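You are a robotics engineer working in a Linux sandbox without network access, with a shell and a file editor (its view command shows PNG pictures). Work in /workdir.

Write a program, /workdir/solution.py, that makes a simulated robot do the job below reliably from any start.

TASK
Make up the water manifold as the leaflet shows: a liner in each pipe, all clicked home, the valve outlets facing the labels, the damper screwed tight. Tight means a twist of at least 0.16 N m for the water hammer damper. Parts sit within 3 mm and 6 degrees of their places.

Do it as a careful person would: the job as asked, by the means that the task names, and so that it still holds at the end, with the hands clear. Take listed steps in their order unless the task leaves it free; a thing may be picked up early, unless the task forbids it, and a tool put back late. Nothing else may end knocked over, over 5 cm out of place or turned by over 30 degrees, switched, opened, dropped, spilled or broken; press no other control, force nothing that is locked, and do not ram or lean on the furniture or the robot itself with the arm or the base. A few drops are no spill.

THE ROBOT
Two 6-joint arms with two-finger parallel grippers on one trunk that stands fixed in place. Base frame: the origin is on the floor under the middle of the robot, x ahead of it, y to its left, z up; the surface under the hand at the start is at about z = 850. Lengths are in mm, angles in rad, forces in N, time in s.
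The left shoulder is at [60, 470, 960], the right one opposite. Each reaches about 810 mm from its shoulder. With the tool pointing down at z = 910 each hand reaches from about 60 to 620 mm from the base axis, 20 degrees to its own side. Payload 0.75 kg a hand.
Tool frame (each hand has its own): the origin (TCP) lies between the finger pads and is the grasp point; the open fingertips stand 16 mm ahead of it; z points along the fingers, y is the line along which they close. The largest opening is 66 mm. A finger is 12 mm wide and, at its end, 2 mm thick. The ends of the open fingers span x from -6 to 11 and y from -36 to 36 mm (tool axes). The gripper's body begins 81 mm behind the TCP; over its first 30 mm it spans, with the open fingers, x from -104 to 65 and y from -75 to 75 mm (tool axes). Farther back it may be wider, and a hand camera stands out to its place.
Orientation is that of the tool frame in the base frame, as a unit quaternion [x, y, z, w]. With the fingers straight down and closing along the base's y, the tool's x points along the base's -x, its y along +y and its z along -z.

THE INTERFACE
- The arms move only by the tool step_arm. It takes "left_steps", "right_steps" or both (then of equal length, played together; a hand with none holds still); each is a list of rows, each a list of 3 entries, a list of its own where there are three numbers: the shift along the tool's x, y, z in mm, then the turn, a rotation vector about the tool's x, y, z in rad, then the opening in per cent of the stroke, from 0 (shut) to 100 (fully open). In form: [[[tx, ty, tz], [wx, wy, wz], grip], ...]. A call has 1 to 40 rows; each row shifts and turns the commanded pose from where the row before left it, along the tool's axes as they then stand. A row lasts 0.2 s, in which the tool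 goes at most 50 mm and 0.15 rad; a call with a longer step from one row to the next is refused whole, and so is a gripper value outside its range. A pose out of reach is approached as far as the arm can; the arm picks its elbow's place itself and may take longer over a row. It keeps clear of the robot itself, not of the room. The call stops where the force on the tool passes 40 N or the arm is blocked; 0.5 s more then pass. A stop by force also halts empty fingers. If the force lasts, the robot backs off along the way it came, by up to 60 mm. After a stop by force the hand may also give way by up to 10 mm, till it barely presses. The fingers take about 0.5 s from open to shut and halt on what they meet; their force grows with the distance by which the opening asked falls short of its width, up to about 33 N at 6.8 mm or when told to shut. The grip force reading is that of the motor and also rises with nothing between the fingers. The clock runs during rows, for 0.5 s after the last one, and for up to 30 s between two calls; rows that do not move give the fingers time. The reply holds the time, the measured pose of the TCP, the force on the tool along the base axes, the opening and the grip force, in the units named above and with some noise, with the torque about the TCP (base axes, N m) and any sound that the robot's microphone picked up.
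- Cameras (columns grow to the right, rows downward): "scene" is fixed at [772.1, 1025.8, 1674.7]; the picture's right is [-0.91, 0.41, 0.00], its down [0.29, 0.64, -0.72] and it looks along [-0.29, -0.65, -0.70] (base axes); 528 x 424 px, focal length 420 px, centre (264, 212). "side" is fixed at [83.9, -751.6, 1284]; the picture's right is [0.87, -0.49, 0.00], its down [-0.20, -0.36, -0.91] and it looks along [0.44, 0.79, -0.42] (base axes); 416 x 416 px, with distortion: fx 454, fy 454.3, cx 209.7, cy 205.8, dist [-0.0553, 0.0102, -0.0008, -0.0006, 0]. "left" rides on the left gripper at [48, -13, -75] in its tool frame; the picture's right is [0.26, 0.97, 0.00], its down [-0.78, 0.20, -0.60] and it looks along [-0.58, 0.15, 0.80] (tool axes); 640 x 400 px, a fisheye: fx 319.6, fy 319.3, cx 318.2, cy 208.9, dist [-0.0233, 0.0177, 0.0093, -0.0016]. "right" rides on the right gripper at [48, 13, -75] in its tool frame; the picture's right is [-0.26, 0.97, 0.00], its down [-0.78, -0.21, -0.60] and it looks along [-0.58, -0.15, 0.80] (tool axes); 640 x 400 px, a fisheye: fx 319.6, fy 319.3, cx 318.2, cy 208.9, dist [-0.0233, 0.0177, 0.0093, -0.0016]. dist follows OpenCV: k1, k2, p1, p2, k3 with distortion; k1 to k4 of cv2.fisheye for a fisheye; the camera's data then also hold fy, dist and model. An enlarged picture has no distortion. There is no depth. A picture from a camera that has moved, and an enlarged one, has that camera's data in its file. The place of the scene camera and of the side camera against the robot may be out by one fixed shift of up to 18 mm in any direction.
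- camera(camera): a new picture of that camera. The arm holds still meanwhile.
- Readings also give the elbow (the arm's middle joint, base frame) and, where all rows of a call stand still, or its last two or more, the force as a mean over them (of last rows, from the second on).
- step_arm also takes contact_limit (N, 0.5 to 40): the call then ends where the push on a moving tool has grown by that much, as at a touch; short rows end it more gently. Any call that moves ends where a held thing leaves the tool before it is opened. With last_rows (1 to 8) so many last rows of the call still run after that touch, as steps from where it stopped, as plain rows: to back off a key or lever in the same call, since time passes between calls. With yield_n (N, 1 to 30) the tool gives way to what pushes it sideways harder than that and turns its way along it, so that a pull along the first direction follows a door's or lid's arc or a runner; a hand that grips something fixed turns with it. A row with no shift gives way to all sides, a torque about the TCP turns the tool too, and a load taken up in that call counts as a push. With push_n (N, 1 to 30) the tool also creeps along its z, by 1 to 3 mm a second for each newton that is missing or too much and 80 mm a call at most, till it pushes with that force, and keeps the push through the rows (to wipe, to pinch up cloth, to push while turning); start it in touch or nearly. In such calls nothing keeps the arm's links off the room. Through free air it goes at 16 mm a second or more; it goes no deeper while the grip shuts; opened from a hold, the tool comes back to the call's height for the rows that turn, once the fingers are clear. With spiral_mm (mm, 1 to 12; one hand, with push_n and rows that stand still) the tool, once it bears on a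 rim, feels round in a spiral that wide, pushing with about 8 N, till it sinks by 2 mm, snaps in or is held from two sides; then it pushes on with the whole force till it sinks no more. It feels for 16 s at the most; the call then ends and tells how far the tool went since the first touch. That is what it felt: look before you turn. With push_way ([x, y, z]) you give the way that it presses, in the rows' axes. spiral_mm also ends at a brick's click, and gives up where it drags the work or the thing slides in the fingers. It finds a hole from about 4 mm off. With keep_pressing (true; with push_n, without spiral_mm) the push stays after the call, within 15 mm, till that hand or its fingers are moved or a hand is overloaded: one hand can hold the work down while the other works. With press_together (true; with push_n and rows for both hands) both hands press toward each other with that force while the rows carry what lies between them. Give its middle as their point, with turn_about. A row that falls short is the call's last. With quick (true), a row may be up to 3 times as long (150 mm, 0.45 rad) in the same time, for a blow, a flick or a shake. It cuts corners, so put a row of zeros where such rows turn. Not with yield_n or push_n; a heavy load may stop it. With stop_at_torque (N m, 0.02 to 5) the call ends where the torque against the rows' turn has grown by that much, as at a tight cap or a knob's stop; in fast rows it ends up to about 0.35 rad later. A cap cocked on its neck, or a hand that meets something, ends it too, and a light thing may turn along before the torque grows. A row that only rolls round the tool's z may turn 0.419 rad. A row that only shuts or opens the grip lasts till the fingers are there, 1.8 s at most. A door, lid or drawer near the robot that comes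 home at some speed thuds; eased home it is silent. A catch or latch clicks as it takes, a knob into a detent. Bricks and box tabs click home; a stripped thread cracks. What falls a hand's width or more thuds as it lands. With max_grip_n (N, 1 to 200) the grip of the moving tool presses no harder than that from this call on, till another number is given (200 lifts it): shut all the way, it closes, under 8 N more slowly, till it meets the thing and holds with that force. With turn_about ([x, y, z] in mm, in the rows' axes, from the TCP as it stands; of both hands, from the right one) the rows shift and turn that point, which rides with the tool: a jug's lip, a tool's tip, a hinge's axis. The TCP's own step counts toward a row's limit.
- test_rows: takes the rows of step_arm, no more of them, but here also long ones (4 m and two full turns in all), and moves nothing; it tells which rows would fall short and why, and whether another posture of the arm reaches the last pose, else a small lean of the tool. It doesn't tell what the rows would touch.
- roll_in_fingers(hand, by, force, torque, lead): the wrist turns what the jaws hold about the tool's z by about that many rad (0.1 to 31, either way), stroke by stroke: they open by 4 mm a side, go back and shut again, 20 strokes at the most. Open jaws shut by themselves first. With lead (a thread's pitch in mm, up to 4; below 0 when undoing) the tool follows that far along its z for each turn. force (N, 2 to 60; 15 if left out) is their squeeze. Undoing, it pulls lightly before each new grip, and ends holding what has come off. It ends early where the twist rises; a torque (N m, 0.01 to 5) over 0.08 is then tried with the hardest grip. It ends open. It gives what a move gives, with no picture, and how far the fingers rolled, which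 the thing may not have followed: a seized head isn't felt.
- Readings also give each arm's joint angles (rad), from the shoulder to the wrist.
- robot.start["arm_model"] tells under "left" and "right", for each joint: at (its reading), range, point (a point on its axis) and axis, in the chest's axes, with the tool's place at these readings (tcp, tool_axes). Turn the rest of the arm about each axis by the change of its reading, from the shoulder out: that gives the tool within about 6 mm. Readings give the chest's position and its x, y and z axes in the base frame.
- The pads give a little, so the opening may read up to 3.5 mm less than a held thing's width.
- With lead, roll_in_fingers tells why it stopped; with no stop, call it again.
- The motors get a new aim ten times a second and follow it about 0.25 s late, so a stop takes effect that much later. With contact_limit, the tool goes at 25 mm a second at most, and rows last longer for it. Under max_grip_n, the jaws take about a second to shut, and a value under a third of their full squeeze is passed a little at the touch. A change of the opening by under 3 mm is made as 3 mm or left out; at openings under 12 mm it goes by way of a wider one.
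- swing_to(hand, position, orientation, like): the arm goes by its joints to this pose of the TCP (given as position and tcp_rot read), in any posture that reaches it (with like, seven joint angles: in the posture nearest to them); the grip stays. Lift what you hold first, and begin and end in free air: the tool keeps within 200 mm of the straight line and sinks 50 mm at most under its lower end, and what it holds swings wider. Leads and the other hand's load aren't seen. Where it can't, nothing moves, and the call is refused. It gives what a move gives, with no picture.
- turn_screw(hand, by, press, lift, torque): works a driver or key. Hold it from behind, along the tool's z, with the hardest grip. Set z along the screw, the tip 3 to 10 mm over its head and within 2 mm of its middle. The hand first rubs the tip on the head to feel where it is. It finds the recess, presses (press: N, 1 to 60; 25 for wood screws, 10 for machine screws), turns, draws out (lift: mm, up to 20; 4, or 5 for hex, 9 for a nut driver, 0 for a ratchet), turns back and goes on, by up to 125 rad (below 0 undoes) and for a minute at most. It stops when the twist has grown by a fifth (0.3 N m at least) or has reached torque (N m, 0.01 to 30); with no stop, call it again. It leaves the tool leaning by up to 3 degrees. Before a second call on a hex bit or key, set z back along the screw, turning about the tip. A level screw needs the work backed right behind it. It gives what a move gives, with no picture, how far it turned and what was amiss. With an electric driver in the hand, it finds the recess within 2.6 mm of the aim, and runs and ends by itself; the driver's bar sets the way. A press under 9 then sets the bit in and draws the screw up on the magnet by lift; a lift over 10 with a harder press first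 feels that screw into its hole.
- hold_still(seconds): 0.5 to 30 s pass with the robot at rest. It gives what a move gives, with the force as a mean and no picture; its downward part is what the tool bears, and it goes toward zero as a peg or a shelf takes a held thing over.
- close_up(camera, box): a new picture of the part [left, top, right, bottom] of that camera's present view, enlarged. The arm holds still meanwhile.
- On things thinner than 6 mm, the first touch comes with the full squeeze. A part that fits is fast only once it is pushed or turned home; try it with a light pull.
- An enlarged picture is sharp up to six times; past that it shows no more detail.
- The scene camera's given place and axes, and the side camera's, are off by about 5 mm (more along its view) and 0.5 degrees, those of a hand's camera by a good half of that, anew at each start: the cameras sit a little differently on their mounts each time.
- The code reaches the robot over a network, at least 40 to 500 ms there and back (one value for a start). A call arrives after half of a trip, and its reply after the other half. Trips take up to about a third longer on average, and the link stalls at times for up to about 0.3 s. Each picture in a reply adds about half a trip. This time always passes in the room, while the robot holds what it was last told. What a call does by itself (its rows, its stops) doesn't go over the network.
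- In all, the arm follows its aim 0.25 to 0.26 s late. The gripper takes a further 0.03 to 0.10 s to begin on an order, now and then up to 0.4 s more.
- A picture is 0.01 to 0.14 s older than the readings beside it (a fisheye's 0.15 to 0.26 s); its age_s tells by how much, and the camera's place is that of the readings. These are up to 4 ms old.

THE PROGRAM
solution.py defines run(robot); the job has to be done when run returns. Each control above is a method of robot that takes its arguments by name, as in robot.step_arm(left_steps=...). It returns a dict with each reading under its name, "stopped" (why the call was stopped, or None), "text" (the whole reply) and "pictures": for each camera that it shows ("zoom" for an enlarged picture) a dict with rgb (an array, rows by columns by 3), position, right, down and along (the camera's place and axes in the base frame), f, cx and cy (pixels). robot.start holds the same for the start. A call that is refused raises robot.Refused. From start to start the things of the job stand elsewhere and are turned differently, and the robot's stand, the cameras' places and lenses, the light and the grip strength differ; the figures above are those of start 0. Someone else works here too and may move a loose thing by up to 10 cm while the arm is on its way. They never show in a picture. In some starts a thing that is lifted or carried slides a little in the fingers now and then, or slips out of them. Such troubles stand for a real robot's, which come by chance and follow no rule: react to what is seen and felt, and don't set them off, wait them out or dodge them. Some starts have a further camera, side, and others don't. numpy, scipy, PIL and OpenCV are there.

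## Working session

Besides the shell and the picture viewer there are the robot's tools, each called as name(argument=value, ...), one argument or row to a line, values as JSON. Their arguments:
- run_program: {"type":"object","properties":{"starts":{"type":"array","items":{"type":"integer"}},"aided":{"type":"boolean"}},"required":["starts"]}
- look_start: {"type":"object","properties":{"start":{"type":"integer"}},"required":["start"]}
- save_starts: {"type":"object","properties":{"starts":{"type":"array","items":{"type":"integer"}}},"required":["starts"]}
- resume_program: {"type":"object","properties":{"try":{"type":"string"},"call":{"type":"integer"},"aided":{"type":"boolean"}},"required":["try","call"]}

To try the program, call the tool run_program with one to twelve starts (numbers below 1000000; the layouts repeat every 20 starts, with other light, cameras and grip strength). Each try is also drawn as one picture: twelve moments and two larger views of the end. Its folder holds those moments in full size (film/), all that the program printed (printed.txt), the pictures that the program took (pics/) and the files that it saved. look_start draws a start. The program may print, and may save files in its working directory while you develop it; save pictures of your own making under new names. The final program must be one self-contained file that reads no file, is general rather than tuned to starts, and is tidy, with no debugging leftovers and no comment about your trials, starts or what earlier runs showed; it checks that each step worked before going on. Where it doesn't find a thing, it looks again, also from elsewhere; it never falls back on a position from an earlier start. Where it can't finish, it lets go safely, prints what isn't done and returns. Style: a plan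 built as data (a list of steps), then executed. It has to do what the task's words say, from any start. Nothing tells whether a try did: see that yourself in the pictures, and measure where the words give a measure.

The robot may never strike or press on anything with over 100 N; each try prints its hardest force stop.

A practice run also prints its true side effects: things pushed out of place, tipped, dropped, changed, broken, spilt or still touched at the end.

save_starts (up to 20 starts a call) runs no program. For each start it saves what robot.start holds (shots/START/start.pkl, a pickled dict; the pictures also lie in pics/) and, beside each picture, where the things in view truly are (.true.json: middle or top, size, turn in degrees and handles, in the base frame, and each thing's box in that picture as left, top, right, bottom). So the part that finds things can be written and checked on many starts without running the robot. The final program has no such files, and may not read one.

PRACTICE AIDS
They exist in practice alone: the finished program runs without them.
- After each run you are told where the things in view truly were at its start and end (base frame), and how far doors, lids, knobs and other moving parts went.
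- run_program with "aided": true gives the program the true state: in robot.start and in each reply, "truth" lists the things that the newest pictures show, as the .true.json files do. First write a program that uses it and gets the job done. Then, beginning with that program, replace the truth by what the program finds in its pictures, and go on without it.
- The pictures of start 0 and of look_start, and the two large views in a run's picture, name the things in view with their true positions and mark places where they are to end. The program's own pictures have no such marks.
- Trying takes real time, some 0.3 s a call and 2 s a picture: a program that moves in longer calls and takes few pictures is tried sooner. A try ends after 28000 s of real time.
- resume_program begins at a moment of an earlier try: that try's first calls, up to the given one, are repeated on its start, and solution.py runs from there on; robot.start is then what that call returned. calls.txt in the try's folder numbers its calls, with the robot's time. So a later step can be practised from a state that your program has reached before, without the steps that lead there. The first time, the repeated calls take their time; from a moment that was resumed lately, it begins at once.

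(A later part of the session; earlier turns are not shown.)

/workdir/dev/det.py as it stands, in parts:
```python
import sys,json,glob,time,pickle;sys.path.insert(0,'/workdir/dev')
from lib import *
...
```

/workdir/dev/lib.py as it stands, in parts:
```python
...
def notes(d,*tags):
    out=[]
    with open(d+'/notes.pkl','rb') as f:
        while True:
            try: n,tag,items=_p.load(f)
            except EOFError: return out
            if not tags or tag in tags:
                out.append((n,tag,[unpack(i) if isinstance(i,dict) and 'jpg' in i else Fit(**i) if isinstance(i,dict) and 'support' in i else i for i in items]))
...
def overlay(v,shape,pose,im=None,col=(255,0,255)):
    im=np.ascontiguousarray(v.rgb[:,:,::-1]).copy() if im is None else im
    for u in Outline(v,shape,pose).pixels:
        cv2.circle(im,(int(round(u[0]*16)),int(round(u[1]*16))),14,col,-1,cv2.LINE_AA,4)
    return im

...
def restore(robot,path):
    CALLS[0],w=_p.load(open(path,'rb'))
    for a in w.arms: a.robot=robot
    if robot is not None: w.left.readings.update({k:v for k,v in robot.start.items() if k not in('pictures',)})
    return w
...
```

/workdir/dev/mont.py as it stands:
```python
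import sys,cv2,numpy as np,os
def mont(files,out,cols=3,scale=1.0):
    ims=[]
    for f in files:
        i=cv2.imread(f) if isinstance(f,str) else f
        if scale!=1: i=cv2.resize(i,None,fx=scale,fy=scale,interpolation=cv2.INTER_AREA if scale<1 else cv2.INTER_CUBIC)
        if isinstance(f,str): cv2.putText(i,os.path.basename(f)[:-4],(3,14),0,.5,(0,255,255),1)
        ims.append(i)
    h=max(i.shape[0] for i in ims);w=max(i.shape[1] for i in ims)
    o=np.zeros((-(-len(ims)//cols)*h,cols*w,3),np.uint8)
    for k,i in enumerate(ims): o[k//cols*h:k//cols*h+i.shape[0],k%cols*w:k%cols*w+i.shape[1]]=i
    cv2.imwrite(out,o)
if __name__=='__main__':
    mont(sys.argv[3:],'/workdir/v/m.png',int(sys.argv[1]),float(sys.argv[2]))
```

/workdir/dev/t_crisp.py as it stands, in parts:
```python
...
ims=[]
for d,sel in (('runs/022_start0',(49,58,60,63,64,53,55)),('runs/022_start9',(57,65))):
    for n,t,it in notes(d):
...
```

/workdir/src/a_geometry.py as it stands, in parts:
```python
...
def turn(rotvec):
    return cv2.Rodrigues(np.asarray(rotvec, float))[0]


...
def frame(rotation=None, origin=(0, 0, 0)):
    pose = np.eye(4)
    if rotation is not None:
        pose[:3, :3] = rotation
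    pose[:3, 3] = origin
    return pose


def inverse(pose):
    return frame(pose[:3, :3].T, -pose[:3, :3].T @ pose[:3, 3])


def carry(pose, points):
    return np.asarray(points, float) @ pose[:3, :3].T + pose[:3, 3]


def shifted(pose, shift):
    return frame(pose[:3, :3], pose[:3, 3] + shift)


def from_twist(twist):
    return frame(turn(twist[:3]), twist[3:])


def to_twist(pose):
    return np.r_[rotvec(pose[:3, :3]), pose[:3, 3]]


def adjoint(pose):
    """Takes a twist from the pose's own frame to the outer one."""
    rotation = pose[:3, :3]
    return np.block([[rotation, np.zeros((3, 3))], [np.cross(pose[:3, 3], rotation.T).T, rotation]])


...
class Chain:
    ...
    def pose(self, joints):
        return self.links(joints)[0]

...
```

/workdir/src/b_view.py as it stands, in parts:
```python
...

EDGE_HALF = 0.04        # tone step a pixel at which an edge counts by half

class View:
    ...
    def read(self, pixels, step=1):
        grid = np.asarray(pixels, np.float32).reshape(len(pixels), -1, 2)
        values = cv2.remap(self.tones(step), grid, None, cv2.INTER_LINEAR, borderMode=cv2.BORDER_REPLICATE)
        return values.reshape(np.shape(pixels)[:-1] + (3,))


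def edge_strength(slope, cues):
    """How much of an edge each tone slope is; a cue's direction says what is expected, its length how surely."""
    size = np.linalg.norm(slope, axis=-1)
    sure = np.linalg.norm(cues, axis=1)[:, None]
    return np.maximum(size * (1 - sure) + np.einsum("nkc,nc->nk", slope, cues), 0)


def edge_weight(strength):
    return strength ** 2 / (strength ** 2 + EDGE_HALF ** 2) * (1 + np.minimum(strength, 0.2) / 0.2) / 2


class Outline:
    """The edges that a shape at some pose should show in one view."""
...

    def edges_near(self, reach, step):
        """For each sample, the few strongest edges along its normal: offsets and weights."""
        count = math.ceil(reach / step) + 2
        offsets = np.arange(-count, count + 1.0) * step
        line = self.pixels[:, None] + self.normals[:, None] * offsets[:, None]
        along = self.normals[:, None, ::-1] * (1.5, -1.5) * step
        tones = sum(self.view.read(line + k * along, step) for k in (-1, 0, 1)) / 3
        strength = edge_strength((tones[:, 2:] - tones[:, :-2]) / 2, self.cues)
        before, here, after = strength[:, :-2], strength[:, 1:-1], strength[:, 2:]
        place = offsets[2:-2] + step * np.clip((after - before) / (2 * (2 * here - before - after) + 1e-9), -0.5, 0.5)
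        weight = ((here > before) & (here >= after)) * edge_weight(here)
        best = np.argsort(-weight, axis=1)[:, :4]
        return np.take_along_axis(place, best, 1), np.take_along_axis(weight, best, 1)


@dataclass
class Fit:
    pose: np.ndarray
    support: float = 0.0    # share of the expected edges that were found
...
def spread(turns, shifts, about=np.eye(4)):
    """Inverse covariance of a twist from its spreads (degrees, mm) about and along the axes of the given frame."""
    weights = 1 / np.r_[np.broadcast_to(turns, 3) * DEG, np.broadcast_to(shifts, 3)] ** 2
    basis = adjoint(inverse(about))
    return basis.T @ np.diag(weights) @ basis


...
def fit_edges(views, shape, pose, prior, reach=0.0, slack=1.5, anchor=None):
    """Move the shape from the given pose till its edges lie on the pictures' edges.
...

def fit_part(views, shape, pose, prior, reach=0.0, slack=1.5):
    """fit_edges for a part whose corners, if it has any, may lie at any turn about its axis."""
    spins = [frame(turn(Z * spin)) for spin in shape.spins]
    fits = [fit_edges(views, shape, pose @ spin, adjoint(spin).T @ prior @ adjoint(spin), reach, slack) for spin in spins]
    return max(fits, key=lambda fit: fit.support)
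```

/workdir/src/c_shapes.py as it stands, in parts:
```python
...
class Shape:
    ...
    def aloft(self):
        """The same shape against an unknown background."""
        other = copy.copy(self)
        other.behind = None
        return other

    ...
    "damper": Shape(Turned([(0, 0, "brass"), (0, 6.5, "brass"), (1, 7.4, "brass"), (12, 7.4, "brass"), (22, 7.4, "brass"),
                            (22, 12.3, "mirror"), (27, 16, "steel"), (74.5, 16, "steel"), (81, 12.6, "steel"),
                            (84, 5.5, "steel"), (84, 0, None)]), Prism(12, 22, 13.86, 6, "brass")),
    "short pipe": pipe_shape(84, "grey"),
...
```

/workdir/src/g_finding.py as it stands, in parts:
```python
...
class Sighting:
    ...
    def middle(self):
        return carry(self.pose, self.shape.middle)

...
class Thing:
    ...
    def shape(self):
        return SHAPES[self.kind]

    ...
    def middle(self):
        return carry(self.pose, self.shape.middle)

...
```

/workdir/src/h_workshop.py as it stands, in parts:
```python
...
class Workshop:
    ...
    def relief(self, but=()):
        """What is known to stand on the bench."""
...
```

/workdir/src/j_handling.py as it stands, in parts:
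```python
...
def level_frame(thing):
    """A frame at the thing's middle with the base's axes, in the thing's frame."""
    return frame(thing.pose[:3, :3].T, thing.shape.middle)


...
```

View /workdir/v/m.png

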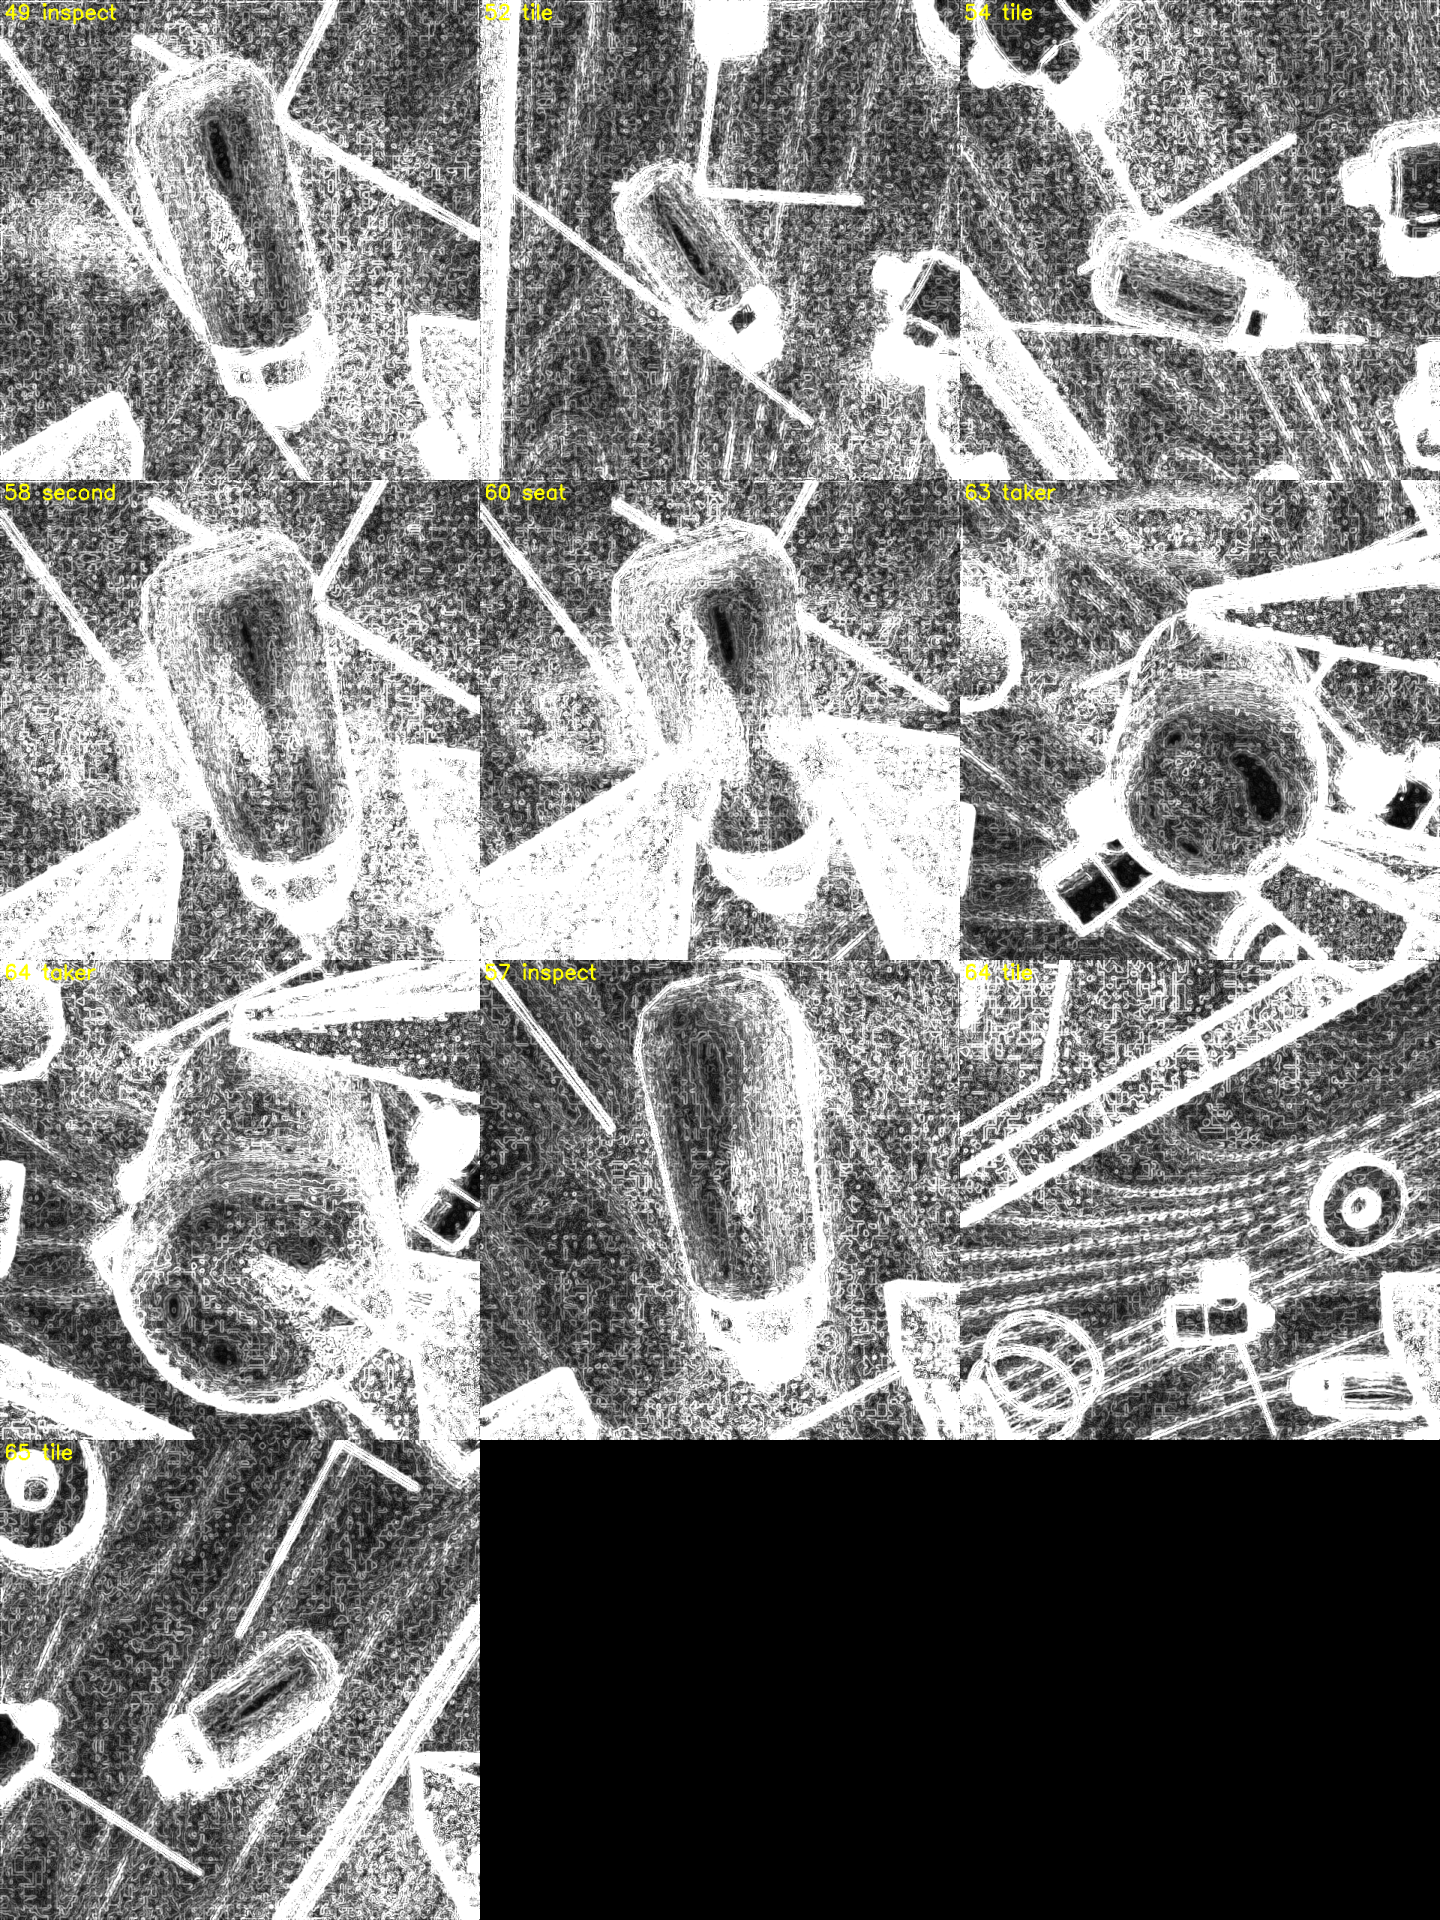

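```bash
cd /workdir && cp -r src src_022 && python3 - <<'E'
import re
p='src/b_view.py';s=open(p).read()
old=s[s.index('def fit_part('):]
new='''def fit_part(views, shape, pose, prior, reach=0.0, slack=1.5, tries=0):
    """The best fit_edges from the pose, from any turn of a part's corners about its axis, and from further tries."""
    scatter = np.random.default_rng(0).standard_normal((tries, 6)) @ np.linalg.cholesky(np.linalg.inv(prior)).T
    best = (-1, None)
    for twist, spin in zip([np.zeros(6)] * len(shape.spins) + list(scatter), itertools.cycle(shape.spins)):
        spun = frame(turn(Z * spin))
        fit = fit_edges(views, shape, pose @ from_twist(twist) @ spun, adjoint(spun).T @ prior @ adjoint(spun),
                        reach, slack, pose @ spun)
        gone = to_twist(inverse(pose) @ fit.pose @ inverse(spun))
        best = max(best, (fit.support - 0.004 * gone @ prior @ gone, fit), key=lambda entry: entry[0])
    return best[1]
'''
s=s.replace(old,new);open(p,'w').write(s)
E
cat > dev/t_damp.py <<'E'
import sys,os;sys.path.insert(0,'/workdir/dev')
from det import *
import lib
def start_of(fit,t): return fit.pose@inverse(from_twist(t/[57.3,57.3,57.3,1,1,1]))
cases=[]
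for d in ('runs/022_start0','runs/022_start9'):
    for n,t,it in notes(d,'inspect','taker'):
        if it[2]=='damper':
            p=start_of(it[1],it[3]);th=Thing('damper',p)
            if t=='inspect': p=shifted(p,Z*(866-th.middle[2]));cases.append((it[0],p,th.shape,spread((2,2,9),(6,6,2.5),level_frame(th)),10))
            else: cases.append((it[0],p,th.shape.aloft(),spread(2.5,4,level_frame(th)),8))
old=Outline.edges_near
def sharp(self, reach, step):
    count = math.ceil(reach / step) + 5
    offsets = np.arange(-count, count + 1.0) * step
    line = self.pixels[:, None] + self.normals[:, None] * offsets[:, None]
    along = self.normals[:, None, ::-1] * (1.5, -1.5) * step
    tones = sum(self.view.read(line + k * along, step) for k in (-2,-1, 0, 1,2)) / 5
    slope=(tones[:, 2:] - tones[:, :-2]) / 2
    slope=(slope[:,3:-3]-K*(slope[:,:-6]+slope[:,6:])/2)*G
    strength = edge_strength(slope, self.cues)
    before, here, after = strength[:, :-2], strength[:, 1:-1], strength[:, 2:]
    place = offsets[5:-5] + step * np.clip((after - before) / (2 * (2 * here - before - after) + 1e-9), -0.5, 0.5)
    weight = ((here > before) & (here >= after)) * edge_weight(here)
    best = np.argsort(-weight, axis=1)[:, :4]
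    return np.take_along_axis(place, best, 1), np.take_along_axis(weight, best, 1)
ims=[]
for name,steel,fn,K,G in (('old',(vec(-0.1,-0.3,-0.6),.6),old,0,1),('weak',(vec(-.3,0,0),0.05),old,0,1),('sharp',(vec(-.3,0,0),0.05),sharp,1,1.5)):
    MATERIALS['steel']=steel;Outline.edges_near=fn
    for v,p,sh,prior,reach in cases:
        t0=time.time();out=[]
        for tries in (0,9,30):
            f=fit_part([v],sh,p,prior,reach,1.5,tries);out.append(f'{f.support:.2f} {carry(f.pose,sh.middle).round(1)} {f.pose[:3,2].round(2)}')
        print(name,*out,f'{time.time()-t0:.1f}s');ims.append(overlay(v,sh,f.pose))
mont(ims,'/workdir/v/m.png',5,.55)
E
python3 dev/t_damp.py
```

```text
old 0.35 [ 372.4 -193.4  865.3] [ 0.66 -0.75  0.  ] 0.60 [ 374.5 -192.3  864.8] [ 0.72 -0.69 -0.  ] 0.64 [ 374.5 -192.3  864.7] [ 0.72 -0.69 -0.  ] 1.9s
old 0.37 [ 373.7 -193.4  866.1] [ 0.68 -0.73  0.02] 0.59 [ 374.6 -192.4  865.2] [ 0.72 -0.69  0.  ] 0.64 [ 374.5 -192.4  865. ] [ 0.72 -0.69 -0.  ] 1.8s
old 0.75 [ 313.1  -53.8 1052.3] [-0.3   0.4   0.87] 0.87 [ 314.3  -53.1 1052.7] [-0.34  0.38  0.86] 0.87 [ 314.3  -53.1 1052.7] [-0.34  0.38  0.86] 1.7s
old 0.71 [ 313.2  -53.5 1053.8] [-0.31  0.39  0.87] 0.83 [ 314.2  -53.  1053.9] [-0.34  0.37  0.86] 0.83 [ 314.2  -53.  1053.9] [-0.34  0.37  0.86] 1.9s
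old 0.39 [ 396.5 -331.6  860.7] [0.37 0.93 0.03] 0.46 [ 400.8 -330.6  865.7] [0.49 0.87 0.02] 0.50 [ 400.5 -330.3  865.3] [ 0.48  0.88 -0.  ] 1.9s
weak 0.70 [ 374.5 -192.2  864.5] [ 0.72 -0.69 -0.  ] 0.70 [ 374.5 -192.2  864.5] [ 0.72 -0.69 -0.  ] 0.72 [ 374.4 -192.1  864.3] [ 0.72 -0.69 -0.  ] 1.8s
weak 0.70 [ 374.2 -191.8  863.7] [ 0.72 -0.69 -0.  ] 0.70 [ 374.2 -191.8  863.7] [ 0.72 -0.69 -0.  ] 0.70 [ 374.5 -192.2  864.6] [ 0.72 -0.69 -0.  ] 1.8s
weak 0.78 [ 313.1  -53.8 1052.4] [-0.3   0.4   0.87] 0.89 [ 314.3  -53.1 1052.7] [-0.34  0.38  0.86] 0.90 [ 314.2  -53.1 1052.7] [-0.34  0.38  0.86] 1.7s
weak 0.84 [ 314.2  -53.  1053.9] [-0.34  0.37  0.86] 0.84 [ 314.2  -53.  1053.9] [-0.34  0.37  0.86] 0.84 [ 314.2  -53.  1053.9] [-0.34  0.37  0.86] 1.9s
weak 0.46 [ 401.1 -331.9  864.2] [0.47 0.88 0.02] 0.58 [ 400.3 -331.5  863.7] [0.5  0.86 0.03] 0.69 [ 399.4 -330.4  864.3] [0.46 0.89 0.  ] 1.8s
sharp 0.78 [ 373.5 -191.4  863.1] [ 0.72 -0.7   0.03] 0.78 [ 373.5 -191.4  863.1] [ 0.72 -0.7   0.03] 0.80 [ 374.1 -191.8  863.7] [ 0.72 -0.69  0.  ] 1.9s
sharp 0.82 [ 373.7 -191.3  863.4] [ 0.72 -0.69  0.04] 0.82 [ 373.7 -191.3  863.4] [ 0.72 -0.69  0.04] 0.82 [ 373.7 -191.3  863.4] [ 0.72 -0.69  0.04] 1.9s
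sharp 0.92 [ 314.2  -53.2 1052.5] [-0.34  0.38  0.86] 0.93 [ 314.2  -53.2 1052.5] [-0.34  0.38  0.86] 0.93 [ 314.2  -53.2 1052.5] [-0.34  0.38  0.86] 1.7s
sharp 0.83 [ 313.5  -53.3 1054. ] [-0.31  0.39  0.87] 0.90 [ 314.3  -53.  1053.9] [-0.34  0.37  0.86] 0.90 [ 314.3  -53.  1053.9] [-0.34  0.37  0.86] 1.9s
sharp 0.80 [ 398.9 -330.7  863.8] [0.46 0.89 0.  ] 0.80 [ 398.9 -330.7  863.8] [0.46 0.89 0.  ] 0.80 [ 398.9 -330.7  863.8] [0.46 0.89 0.  ] 1.9s
```

View /workdir/v/m.png

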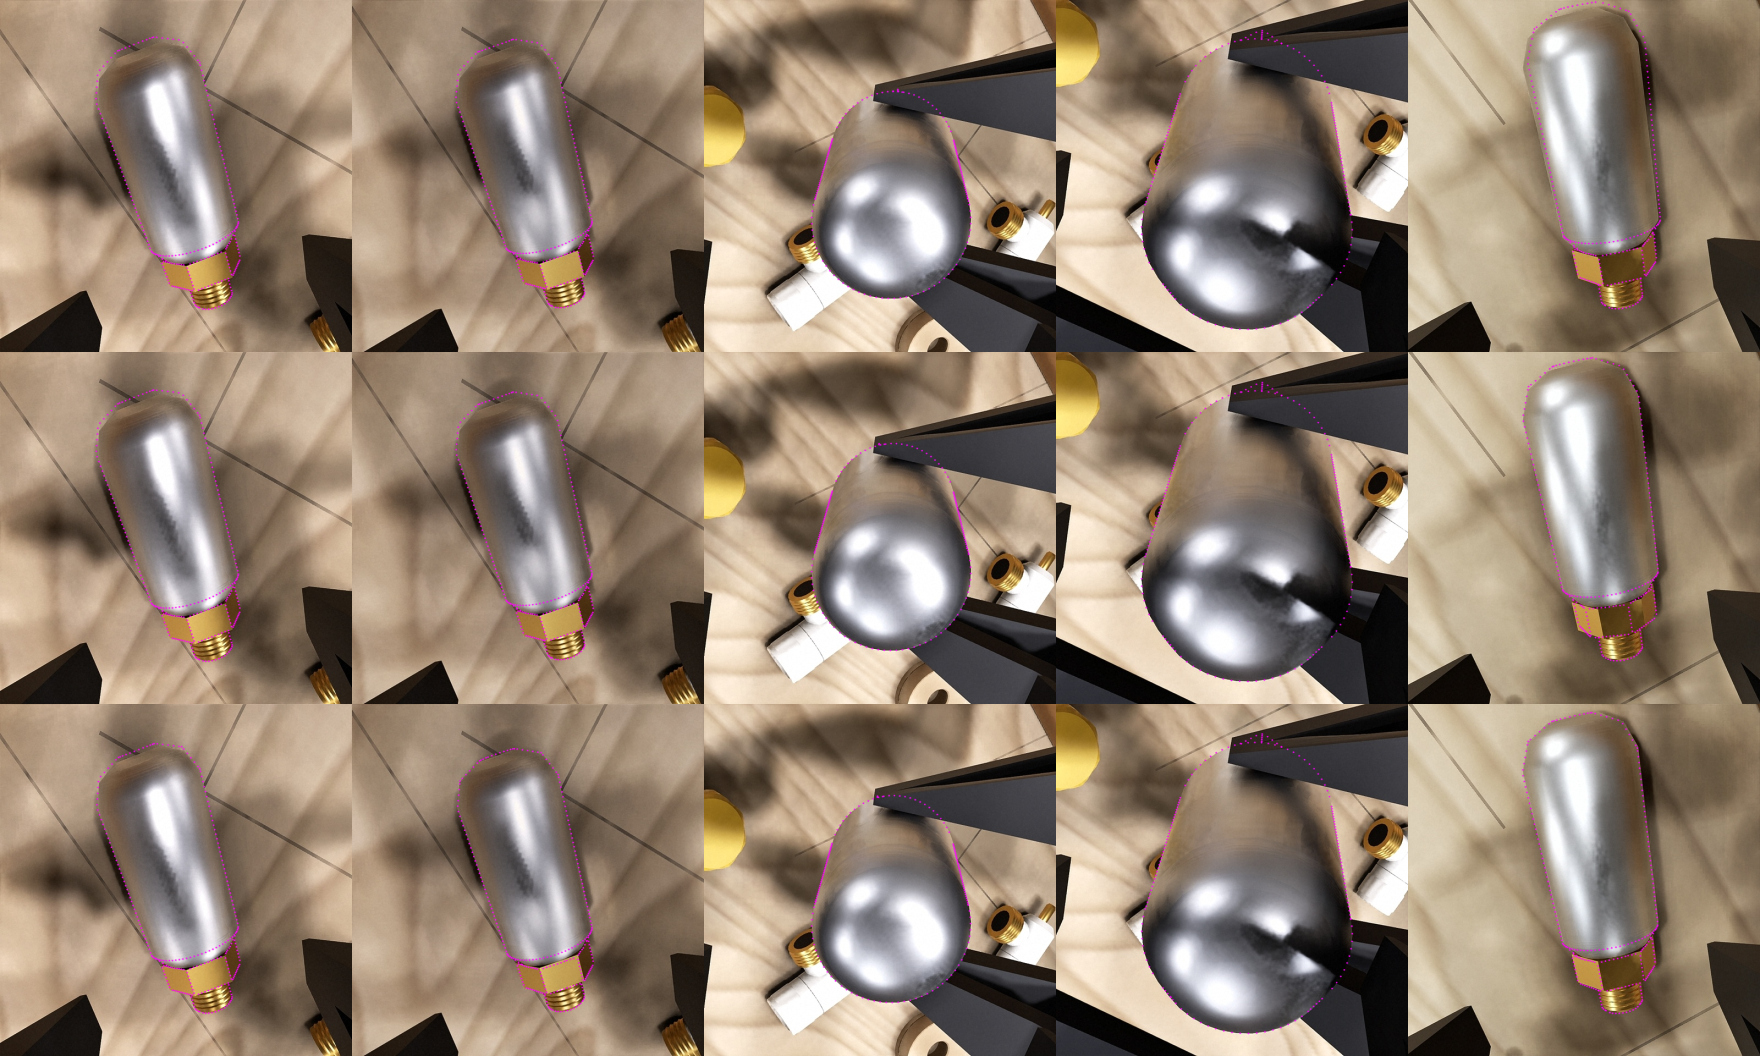

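```bash
cd /workdir && python3 - <<'E'
p='src/b_view.py';s=open(p).read()
old=s[s.index('    def edges_near('):s.index('@dataclass\nclass Fit')]
new='''    def edges_near(self, reach, step):
        """For each sample, the few strongest edges along its normal: offsets and weights."""
        count = math.ceil(reach / step) + 5
        offsets = np.arange(-count, count + 1.0) * step
        line = self.pixels[:, None] + self.normals[:, None] * offsets[:, None]
        along = self.normals[:, None, ::-1] * (1.5, -1.5) * step
        tones = sum(self.view.read(line + k * along, step) for k in range(-2, 3)) / 5
        slope = (tones[:, 2:] - tones[:, :-2]) / 2
        shading = np.clip(0, np.minimum(slope[:, :-6], slope[:, 6:]), np.maximum(slope[:, :-6], slope[:, 6:]))
        strength = edge_strength(GAIN * (slope[:, 3:-3] - shading), self.cues)
        before, here, after = strength[:, :-2], strength[:, 1:-1], strength[:, 2:]
        place = offsets[5:-5] + step * np.clip((after - before) / (2 * (2 * here - before - after) + 1e-9), -0.5, 0.5)
        weight = ((here > before) & (here >= after)) * edge_weight(here)
        best = np.argsort(-weight, axis=1)[:, :4]
        return np.take_along_axis(place, best, 1), np.take_along_axis(weight, best, 1)


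'''
s=s.replace(old,new).replace('EDGE_HALF = 0.04 ','GAIN = 1.4\nEDGE_HALF = 0.04 ');open(p,'w').write(s)
p='src/c_shapes.py';s=open(p).read()
s=s.replace('''(22, 12.3, "mirror"), (27, 16, "steel"), (74.5, 16, "steel"), (81, 12.6, "steel"),
                            (84, 5.5, "steel"), (84, 0, None)])''','''(22, 12.3, "mirror"), (27, 16, "mirror"), (74.5, 16, "mirror"), (81, 12.6, "mirror"),
                            (84, 5.5, "mirror"), (84, 0, None)])''');open(p,'w').write(s)
E
cat > dev/t_damp.py <<'E'
import sys,os;sys.path.insert(0,'/workdir/dev')
from det import *
import lib
def start_of(fit,t): return fit.pose@inverse(from_twist(t/[57.3,57.3,57.3,1,1,1]))
cases=[]
for d in ('runs/022_start0','runs/022_start9'):
    for n,t,it in notes(d,'inspect','taker'):
        if it[2]=='damper':
            p=start_of(it[1],it[3]);th=Thing('damper',p)
            if t=='inspect': p=shifted(p,Z*(866-th.middle[2]));cases.append((it[0],p,th.shape,spread((2,2,9),(6,6,2.5),level_frame(th)),10))
            else: cases.append((it[0],p,th.shape.aloft(),spread(2.5,4,level_frame(th)),8))
ims=[]
for g in (1.0,1.5):
    lib.GAIN=g
    for v,p,sh,prior,reach in cases:
        t0=time.time();out=[]
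        for tries in (0,9,30):
            f=fit_part([v],sh,p,prior,reach,1.5,tries);out.append(f'{f.support:.2f} {carry(f.pose,sh.middle).round(1)} {f.pose[:3,2].round(2)}')
        print(g,*out,f'{time.time()-t0:.1f}s');ims.append(overlay(v,sh,f.pose))
mont(ims,'/workdir/v/m.png',5,.55)
E
python3 dev/t_damp.py; (python3 dev/det2.py runs/021_start5 runs/021_start7 > /tmp/a.txt & python3 dev/det2.py runs/021_start8 runs/021_start16 > /tmp/b.txt; wait; cat /tmp/a.txt /tmp/b.txt | cut -c1-700)
```

```text
1.0 0.75 [ 374.3 -191.9  863.8] [ 0.72 -0.69 -0.  ] 0.75 [ 374.3 -191.9  863.8] [ 0.72 -0.69 -0.  ] 0.76 [ 374.3 -191.9  863.7] [ 0.72 -0.69 -0.  ] 1.8s
1.0 0.74 [ 374.5 -192.3  864.7] [ 0.72 -0.69 -0.  ] 0.74 [ 374.5 -192.3  864.7] [ 0.72 -0.69 -0.  ] 0.75 [ 374.5 -192.3  864.7] [ 0.72 -0.69 -0.  ] 1.8s
1.0 0.89 [ 314.2  -53.1 1052.7] [-0.34  0.38  0.86] 0.90 [ 314.2  -53.1 1052.7] [-0.34  0.38  0.86] 0.90 [ 314.2  -53.1 1052.7] [-0.34  0.38  0.86] 1.7s
1.0 0.83 [ 314.2  -53.  1053.9] [-0.34  0.38  0.86] 0.84 [ 314.2  -53.  1053.9] [-0.34  0.38  0.86] 0.84 [ 314.2  -53.  1053.9] [-0.34  0.38  0.86] 1.9s
1.0 0.78 [ 399.1 -330.7  862.9] [ 0.45  0.89 -0.02] 0.78 [ 399.1 -330.7  862.9] [ 0.45  0.89 -0.02] 0.79 [ 399.6 -330.2  864.5] [ 0.46  0.89 -0.01] 1.9s
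1.5 0.81 [ 374.  -191.5  862.8] [ 0.72 -0.69 -0.  ] 0.81 [ 374.  -191.5  862.8] [ 0.72 -0.69 -0.  ] 0.83 [ 373.9 -191.4  862.5] [ 0.72 -0.69 -0.01] 1.8s
1.5 0.81 [ 374.2 -191.8  863.6] [ 0.72 -0.69 -0.  ] 0.81 [ 374.2 -191.8  863.6] [ 0.72 -0.69 -0.  ] 0.81 [ 374.2 -191.8  863.6] [ 0.72 -0.69 -0.  ] 1.8s
1.5 0.90 [ 314.2  -53.1 1052.7] [-0.34  0.38  0.86] 0.92 [ 314.3  -53.1 1052.7] [-0.34  0.38  0.86] 0.92 [ 314.3  -53.1 1052.7] [-0.34  0.38  0.86] 1.7s
1.5 0.87 [ 314.2  -53.  1053.9] [-0.34  0.38  0.86] 0.87 [ 314.2  -53.  1053.9] [-0.34  0.38  0.86] 0.87 [ 314.2  -53.  1053.9] [-0.34  0.38  0.86] 1.7s
1.5 0.59 [ 398.2 -330.6  862.9] [ 0.42  0.91 -0.03] 0.75 [ 399.5 -330.2  864.4] [ 0.46  0.89 -0.01] 0.81 [ 399.5 -330.4  863.9] [ 0.46  0.89 -0.01] 1.8s
runs/021_start5 leaflet 0.84 [252.87 455.75 853.97] time 84 0 220
   blue wheel 0.74/1/2 | ??damper 0.73/90 [282. -74. 868.] | green wheel 0.71/1/2 | liner 0.91/1/2 | liner 0.90/0/2 | liner 0.89/1/2 | liner 0.89/1/2 | long pipe 0.54/0/1 | pipe stub 0.68/90/2 | short pipe 0.79/0/1 | short pipe 0.77/1/1 | stop end 0.87/89/2 | valve 0.83/90/2 | valve 0.83/90/2 | valve 0.78/90/2 | yellow wheel 0.83/1/2
   MISSED []
   rest [('short pipe', '0.88*0.72', [671.0, -187.0, 865.0]), ('short pipe', '0.82*0.71', [672.0, -195.0, 864.0]), ('short pipe', '0.80*0.70', [672.0, -206.0, 864.0]), ('short pipe', '0.82*0.68', [672.0, -213.0, 863.0])]
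runs/021_start7 leaflet 0.71 [236.53 452.5  849.92] time 83 0 179
   blue wheel 0.81/1/2 | green wheel 0.86/1/2 | liner 0.86/0/2 | liner 0.81/1/2 | liner 0.72/0/2 | liner 0.61/86/2 | long pipe 0.55/3/1 | pipe stub 0.67/90/2 | short pipe 0.63/1/1 | short pipe 0.59/1/1 | stop end 0.82/89/3 | valve 0.82/90/3 | valve 0.82/90/3 | valve 0.59/0/1 | yellow wheel 0.53/1/2
   MISSED []
   rest [('damper', '0.84*0.78', [402.0, -407.0, 867.0]), ('liner', '0.77*0.82', [670.0, 407.0, 857.0]), ('long pipe', '0.88*0.59', [191.0, -150.0, 857.0]), ('short pipe', '0.82*0.62', [190.0, -176.0, 857.0])]
runs/021_start8 leaflet 0.82 [230.23 412.88 851.8 ] time 92 0 182
   blue wheel 0.72/0/2 | ??damper 0.59/91 [ 386. -375.  868.] | green wheel 0.74/1/2 | liner 0.87/1/2 | liner 0.85/1/2 | liner 0.84/1/2 | long pipe 0.57/0/1 | pipe stub 0.77/90/2 | short pipe 0.67/1/1 | short pipe 0.46/0/1 | stop end 0.79/89/3 | valve 0.81/90/3 | valve 0.79/90/3 | valve 0.68/0/1 | yellow wheel 0.75/0/2
   MISSED [('liner', array([229., 216., 863.]))]
   rest [('liner', '1.00*0.85', [233.0, 217.0, 866.0]), ('short pipe', '0.70*0.64', [682.0, -256.0, 864.0]), ('short pipe', '0.57*0.75', [682.0, -267.0, 864.0]), ('liner', '0.62*0.55', [644.0, 388.0, 859.0])]
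runs/021_start16 leaflet 0.85 [280.12 550.1  849.48] time 95 0 215
   blue wheel 0.80/0/0 | ??damper 0.57/91 [ 445. -107.  866.] | green wheel 0.78/1/0 | liner 0.80/1/0 | liner 0.80/1/0 | liner 0.79/1/0 | liner 0.76/1/0 | ??liner 0.39/86 [ 550. -417.  875.] | pipe stub 0.51/2/-1 | short pipe 0.59/1/-1 | short pipe 0.53/0/-1 | stop end 0.88/90/1 | valve 0.84/91/1 | valve 0.72/90/1 | valve 0.72/90/1 | yellow wheel 0.86/0/0
   MISSED [('long pipe', array([446., 503., 920.]))]
   rest [('long pipe', '0.97*0.72', [448.0, 507.0, 929.0]), ('long pipe', '0.89*0.77', [448.0, 506.0, 929.0]), ('liner', '0.85*0.72', [557.0, -458.0, 857.0]), ('short pipe', '0.89*0.56', [465.0, 519.0, 903.0])]
```

```bash
cd /workdir && sed -i 's/GAIN \* (slope\[:, 3:-3\] - shading)/slope[:, 3:-3] - shading/; /^GAIN = /d; s/^EDGE_HALF = 0.04        #/EDGE_HALF = 0.035       #/' src/b_view.py && cat > dev/relief.py <<'E'
import sys;sys.path.insert(0,'/workdir/dev')
from lib import *
from mont import mont
ims=[]
for a in sys.argv[1:]:
    shop=restore(None,a);c=shop.clutter.heights-shop.level;k=shop.relief().heights-shop.level
    im=np.zeros(c.shape+(3,),np.uint8);im[...,2]=np.where(c>1,np.clip(90+c*3,0,255),0);im[...,1]=np.where(k>1,np.clip(90+k*1.5,0,255),0)
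    im=im[130:400,150:750][::-1,::-1];im=cv2.resize(im,None,fx=2.5,fy=2.5,interpolation=cv2.INTER_NEAREST);ims.append(im)
cv2.imwrite('/workdir/v/m.png',np.vstack(ims))
E
python3 dev/relief.py runs/022_start0/cp_4.pkl runs/022_start9/cp_0.pkl; grep -n " lower " runs/022_start0/notes.txt | sed -n 30,60p | cut -c1-200; sed -n '/^358 /,/^380 /p' runs/022_start0/moves.txt | cut -c1-200; awk '$1>=358 && $1<=400' runs/022_start0/moves.txt | cut -c1-200 | tail -25
```

```text
155:155 lower [ 0.01  0.35 -0.64] [-1.9, 3.2, 0.3] [-0.04  0.4  -0.29]
156:156 lower [-0.1  -0.12 -2.3 ] [-4.5, 3.7, 1.6] [ 0.1  -0.05 -0.13]
157:157 lower [ 0.29  0.03 -3.49] [-2.3, 2.6, 2.4] [ 0.21 -0.03 -0.11]
158:158 lower [ 0.34 -0.09 -5.61] [0.9, 1.7, 3.6] [ 0.08 -0.05 -0.04]
173:173 lower [-0.02 -0.53  9.2 ] [6.6, -10.8, 1.3] [-0.32  0.19  0.2 ]
174:174 lower [ 0.33 -0.72  8.96] [5.6, -8.3, 2.8] [-0.17  0.37  0.3 ]
175:175 lower [1.77 0.15 6.52] [2.8, -5.9, 0.0] [0.15 0.2  0.36]
176:176 lower [1.22 0.15 6.44] [4.9, -7.0, 1.9] [0.28 0.11 0.14]
177:177 lower [0.03 0.14 5.66] [5.0, -8.0, 2.5] [ 0.01  0.1  -0.09]
178:178 lower [-0.65  0.67  2.57] [4.9, -7.5, 1.8] [ 0.05 -0.06 -0.27]
179:179 lower [-1.15  0.07  2.54] [1.4, -1.1, -0.6] [ 0.19 -0.07 -0.16]
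180:180 lower [-1.48 -0.44  2.42] [3.0, -5.8, 1.6] [0.07 0.03 0.06]
181:181 lower [0.04 0.87 2.59] [-2.7, 4.0, -3.1] [-0.17  0.12 -0.08]
182:182 lower [0.56 0.91 2.8 ] [-3.6, 4.9, -3.5] [-0.11  0.18  0.02]
183:183 lower [0.32 0.59 2.91] [-1.9, 4.4, -1.9] [-0.05  0.1   0.2 ]
184:184 lower [-0.19 -0.7   3.61] [-3.8, 6.3, -3.8] [0.15 0.26 0.09]
185:185 lower [-0.3  -0.14  4.47] [-5.6, 7.9, -3.5] [-0.04 -0.06  0.14]
186:186 lower [ 0.57 -1.64  3.71] [0.3, -1.0, 2.0] [0.14 0.27 0.09]
187:187 lower [ 0.38 -1.36  0.61] [2.6, -3.6, 3.3] [ 0.2   0.28 -0.17]
188:188 lower [ 0.19 -1.04  0.43] [-0.5, 0.7, 2.1] [ 0.12  0.19 -0.19]
189:189 lower [-0.47  0.56 -2.72] [2.0, -2.1, 3.9] [-0.03 -0.15 -0.24]
190:190 lower [-0.75  0.77 -3.22] [1.2, -2.8, 4.7] [ 0.05 -0.23 -0.23]
191:191 lower [-0.76  0.53 -4.79] [-1.7, 0.5, 2.9] [-0.09 -0.31  0.07]
208:208 lower [-1.21 -1.13 11.23] [4.9, -11.8, 0.1] [-0.33 -0.23 -0.13]
209:209 lower [-0.55 -0.05  9.58] [5.0, -10.9, 0.2] [-0.28  0.12  0.08]
210:210 lower [-0.54  0.6  10.1 ] [-4.3, 7.3, -2.0] [-0.04  0.05  0.09]
211:211 lower [-0.21 -0.08 11.29] [-5.0, 11.4, -1.0] [-0.15  0.04  0.1 ]
212:212 lower [-0.12 -0.16 11.34] [-3.5, 9.3, -0.6] [-0.28  0.13  0.1 ]
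213:213 lower [ 0.66 -0.88  9.13] [-5.9, 12.5, -1.1] [-0.1  -0.2  -0.02]
214:214 lower [ 1.06 -1.42  9.02] [2.0, -4.1, 2.5] [-0.32 -0.24 -0.02]
215:215 lower [ 0.85 -1.11  7.52] [0.8, -2.9, 2.3] [-0.21 -0.22 -0.03]
358 left step_arm {} 15 t 508.5 [ 424.86  311.5  1071.68] F [-7.5, 3.6, -3.9] op 30.8 0.1  
359 left step_arm {} 5 t 510.2 [426.65 309.45 950.58] F [1.6, 0.6, 4.1] op 30.8 0.1  
361 left step_arm {} 2 t 511.7 [425.89 310.1  941.21] F [0.8, 0.3, 3.2] op 30.8 0.1  
362 left step_arm {} 5 t 513.3 [426.92 311.17 888.64] F [0.9, -0.6, 2.5] op 30.8 0.0  
363 left step_arm {} 1 t 514.2 [426.62 311.35 888.24] F [1.4, 0.2, 3.4] op 30.8 0.0  
364 left step_arm {} 1 t 515.1 [426.1  311.15 887.83] F [2.9, -0.6, 2.8] op 30.8 0.0  
365 left step_arm {} 1 t 516.0 [426.   311.17 887.63] F [3.0, -1.5, 1.4] op 30.8 0.1  
367 left step_arm {} 4 t 517.9 [425.48 310.76 867.35] F [1.0, -0.8, 3.5] op 30.8 0.1  
368 left step_arm {} 1 t 518.8 [425.57 310.72 867.04] F [-0.1, 0.1, 11.1] op 30.4 0.0  
369 left step_arm {} 1 t 519.6 [425.67 310.73 867.04] F [-1.5, 0.8, 12.2] op 30.4 0.0  
370 left step_arm {} 1 t 520.5 [425.67 310.64 866.93] F [-2.1, 0.7, 14.6] op 30.4 0.0  
371 left step_arm {} 1 t 521.6 [425.78 309.92 866.93] F [-4.6, 2.0, 13.3] op 14.0 32.9  
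372 left step_arm {} 5 t 523.3 [420.61 312.15 884.87] F [0.5, -0.3, -4.6] op 13.6 33.3  
374 left step_arm {} 34 t 533.0 [261.5  -50.79 993.35] F [-4.3, 10.1, -2.3] op 13.6 33.4  
375 left step_arm {} 6 t 534.9 [257.25 -48.95 886.24] F [5.7, -14.7, 0.7] op 13.6 33.4  
377 left step_arm {} 2 t 536.5 [258.91 -53.36 878.18] F [4.9, -11.8, 0.1] op 13.6 32.8  
378 left step_arm {} 1 t 537.3 [259.53 -52.3  876.54] F [5.0, -10.9, 0.2] op 13.6 33.1  
379 left step_arm {} 1 t 538.3 [259.56 -51.68 877.06] F [-4.3, 7.3, -2.0] op 13.6 32.9  
380 left step_arm {} 1 t 539.2 [259.88 -52.34 878.25] F [-5.0, 11.4, -1.0] op 13.6 33.4  
374 left step_arm {} 34 t 533.0 [261.5  -50.79 993.35] F [-4.3, 10.1, -2.3] op 13.6 33.4  
375 left step_arm {} 6 t 534.9 [257.25 -48.95 886.24] F [5.7, -14.7, 0.7] op 13.6 33.4  
377 left step_arm {} 2 t 536.5 [258.91 -53.36 878.18] F [4.9, -11.8, 0.1] op 13.6 32.8  
378 left step_arm {} 1 t 537.3 [259.53 -52.3  876.54] F [5.0, -10.9, 0.2] op 13.6 33.1  
379 left step_arm {} 1 t 538.3 [259.56 -51.68 877.06] F [-4.3, 7.3, -2.0] op 13.6 32.9  
380 left step_arm {} 1 t 539.2 [259.88 -52.34 878.25] F [-5.0, 11.4, -1.0] op 13.6 33.4  
381 left step_arm {} 1 t 540.1 [259.95 -52.4  878.3 ] F [-3.5, 9.3, -0.6] op 13.6 32.7  
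382 left step_arm {} 1 t 541.0 [260.79 -53.13 876.08] F [-5.9, 12.5, -1.1] op 13.6 33.0  
383 left step_arm {} 1 t 541.9 [261.18 -53.65 875.97] F [2.0, -4.1, 2.5] op 13.6 32.9  
384 left step_arm {} 1 t 542.7 [260.97 -53.36 874.47] F [0.8, -2.9, 2.3] op 13.6 33.2  
385 left step_arm {} 1 t 543.6 [261.49 -52.48 873.02] F [-0.1, 1.6, 2.5] op 13.6 32.8  
386 left step_arm {} 1 t 544.5 [259.84 -51.06 868.05] F [2.1, -5.1, 1.4] op 13.6 33.1  
387 left step_arm {} 1 t 545.4 [259.35 -50.71 865.49] F [-1.6, -0.1, 0.3] op 13.6 33.0  
388 left step_arm {} 1 t 546.2 [259.61 -51.36 865.18] F [0.8, 0.3, 6.0] op 13.6 32.7  
389 left step_arm {} 1 t 547.2 [260.28 -52.87 865.14] F [-0.5, 0.3, 7.8] op 13.6 33.0  
390 left step_arm {} 1 t 548.1 [260.37 -52.98 865.14] F [1.8, -3.0, 11.6] op 14.0 33.0  
391 left step_arm {} 1 t 549.0 [261.24 -55.77 865.45] F [5.1, -10.9, -1.0] op 13.6 33.0  
392 left step_arm {} 1 t 550.1 [261.75 -55.48 865.77] F [1.5, -4.3, -2.2] op 29.6 0.1  
393 left step_arm {} 5 t 551.8 [260.75 -54.12 906.03] F [0.3, -0.8, -3.3] op 29.6 0.1  
394 left step_arm {} 13 t 555.4 [ 270.4   267.44 1226.73] F [4.1, -5.8, 6.9] op 29.6 0.2  
395 left step_arm {} 4 t 556.9 [ 270.26  260.91 1148.86] F [5.4, -5.1, 5.7] op 29.6 0.0  
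396 right step_arm {} 12 t 560.1 [254.4  -62.87 961.43] F [-3.7, -6.8, -1.2] op 30.8 0.1  
397 right step_arm {} 2 t 561.2 [255.12 -53.64 950.13] F [0.1, 0.4, 3.9] op 30.8 0.0  
399 right step_arm {} 2 t 562.6 [251.31 -58.39 938.78] F [0.9, 0.7, 2.4] op 30.8 0.1  
400 right step_arm {} 5 t 564.3 [255.01 -58.63 888.36] F [0.7, 1.8, 3.1] op 30.8 0.1  
```

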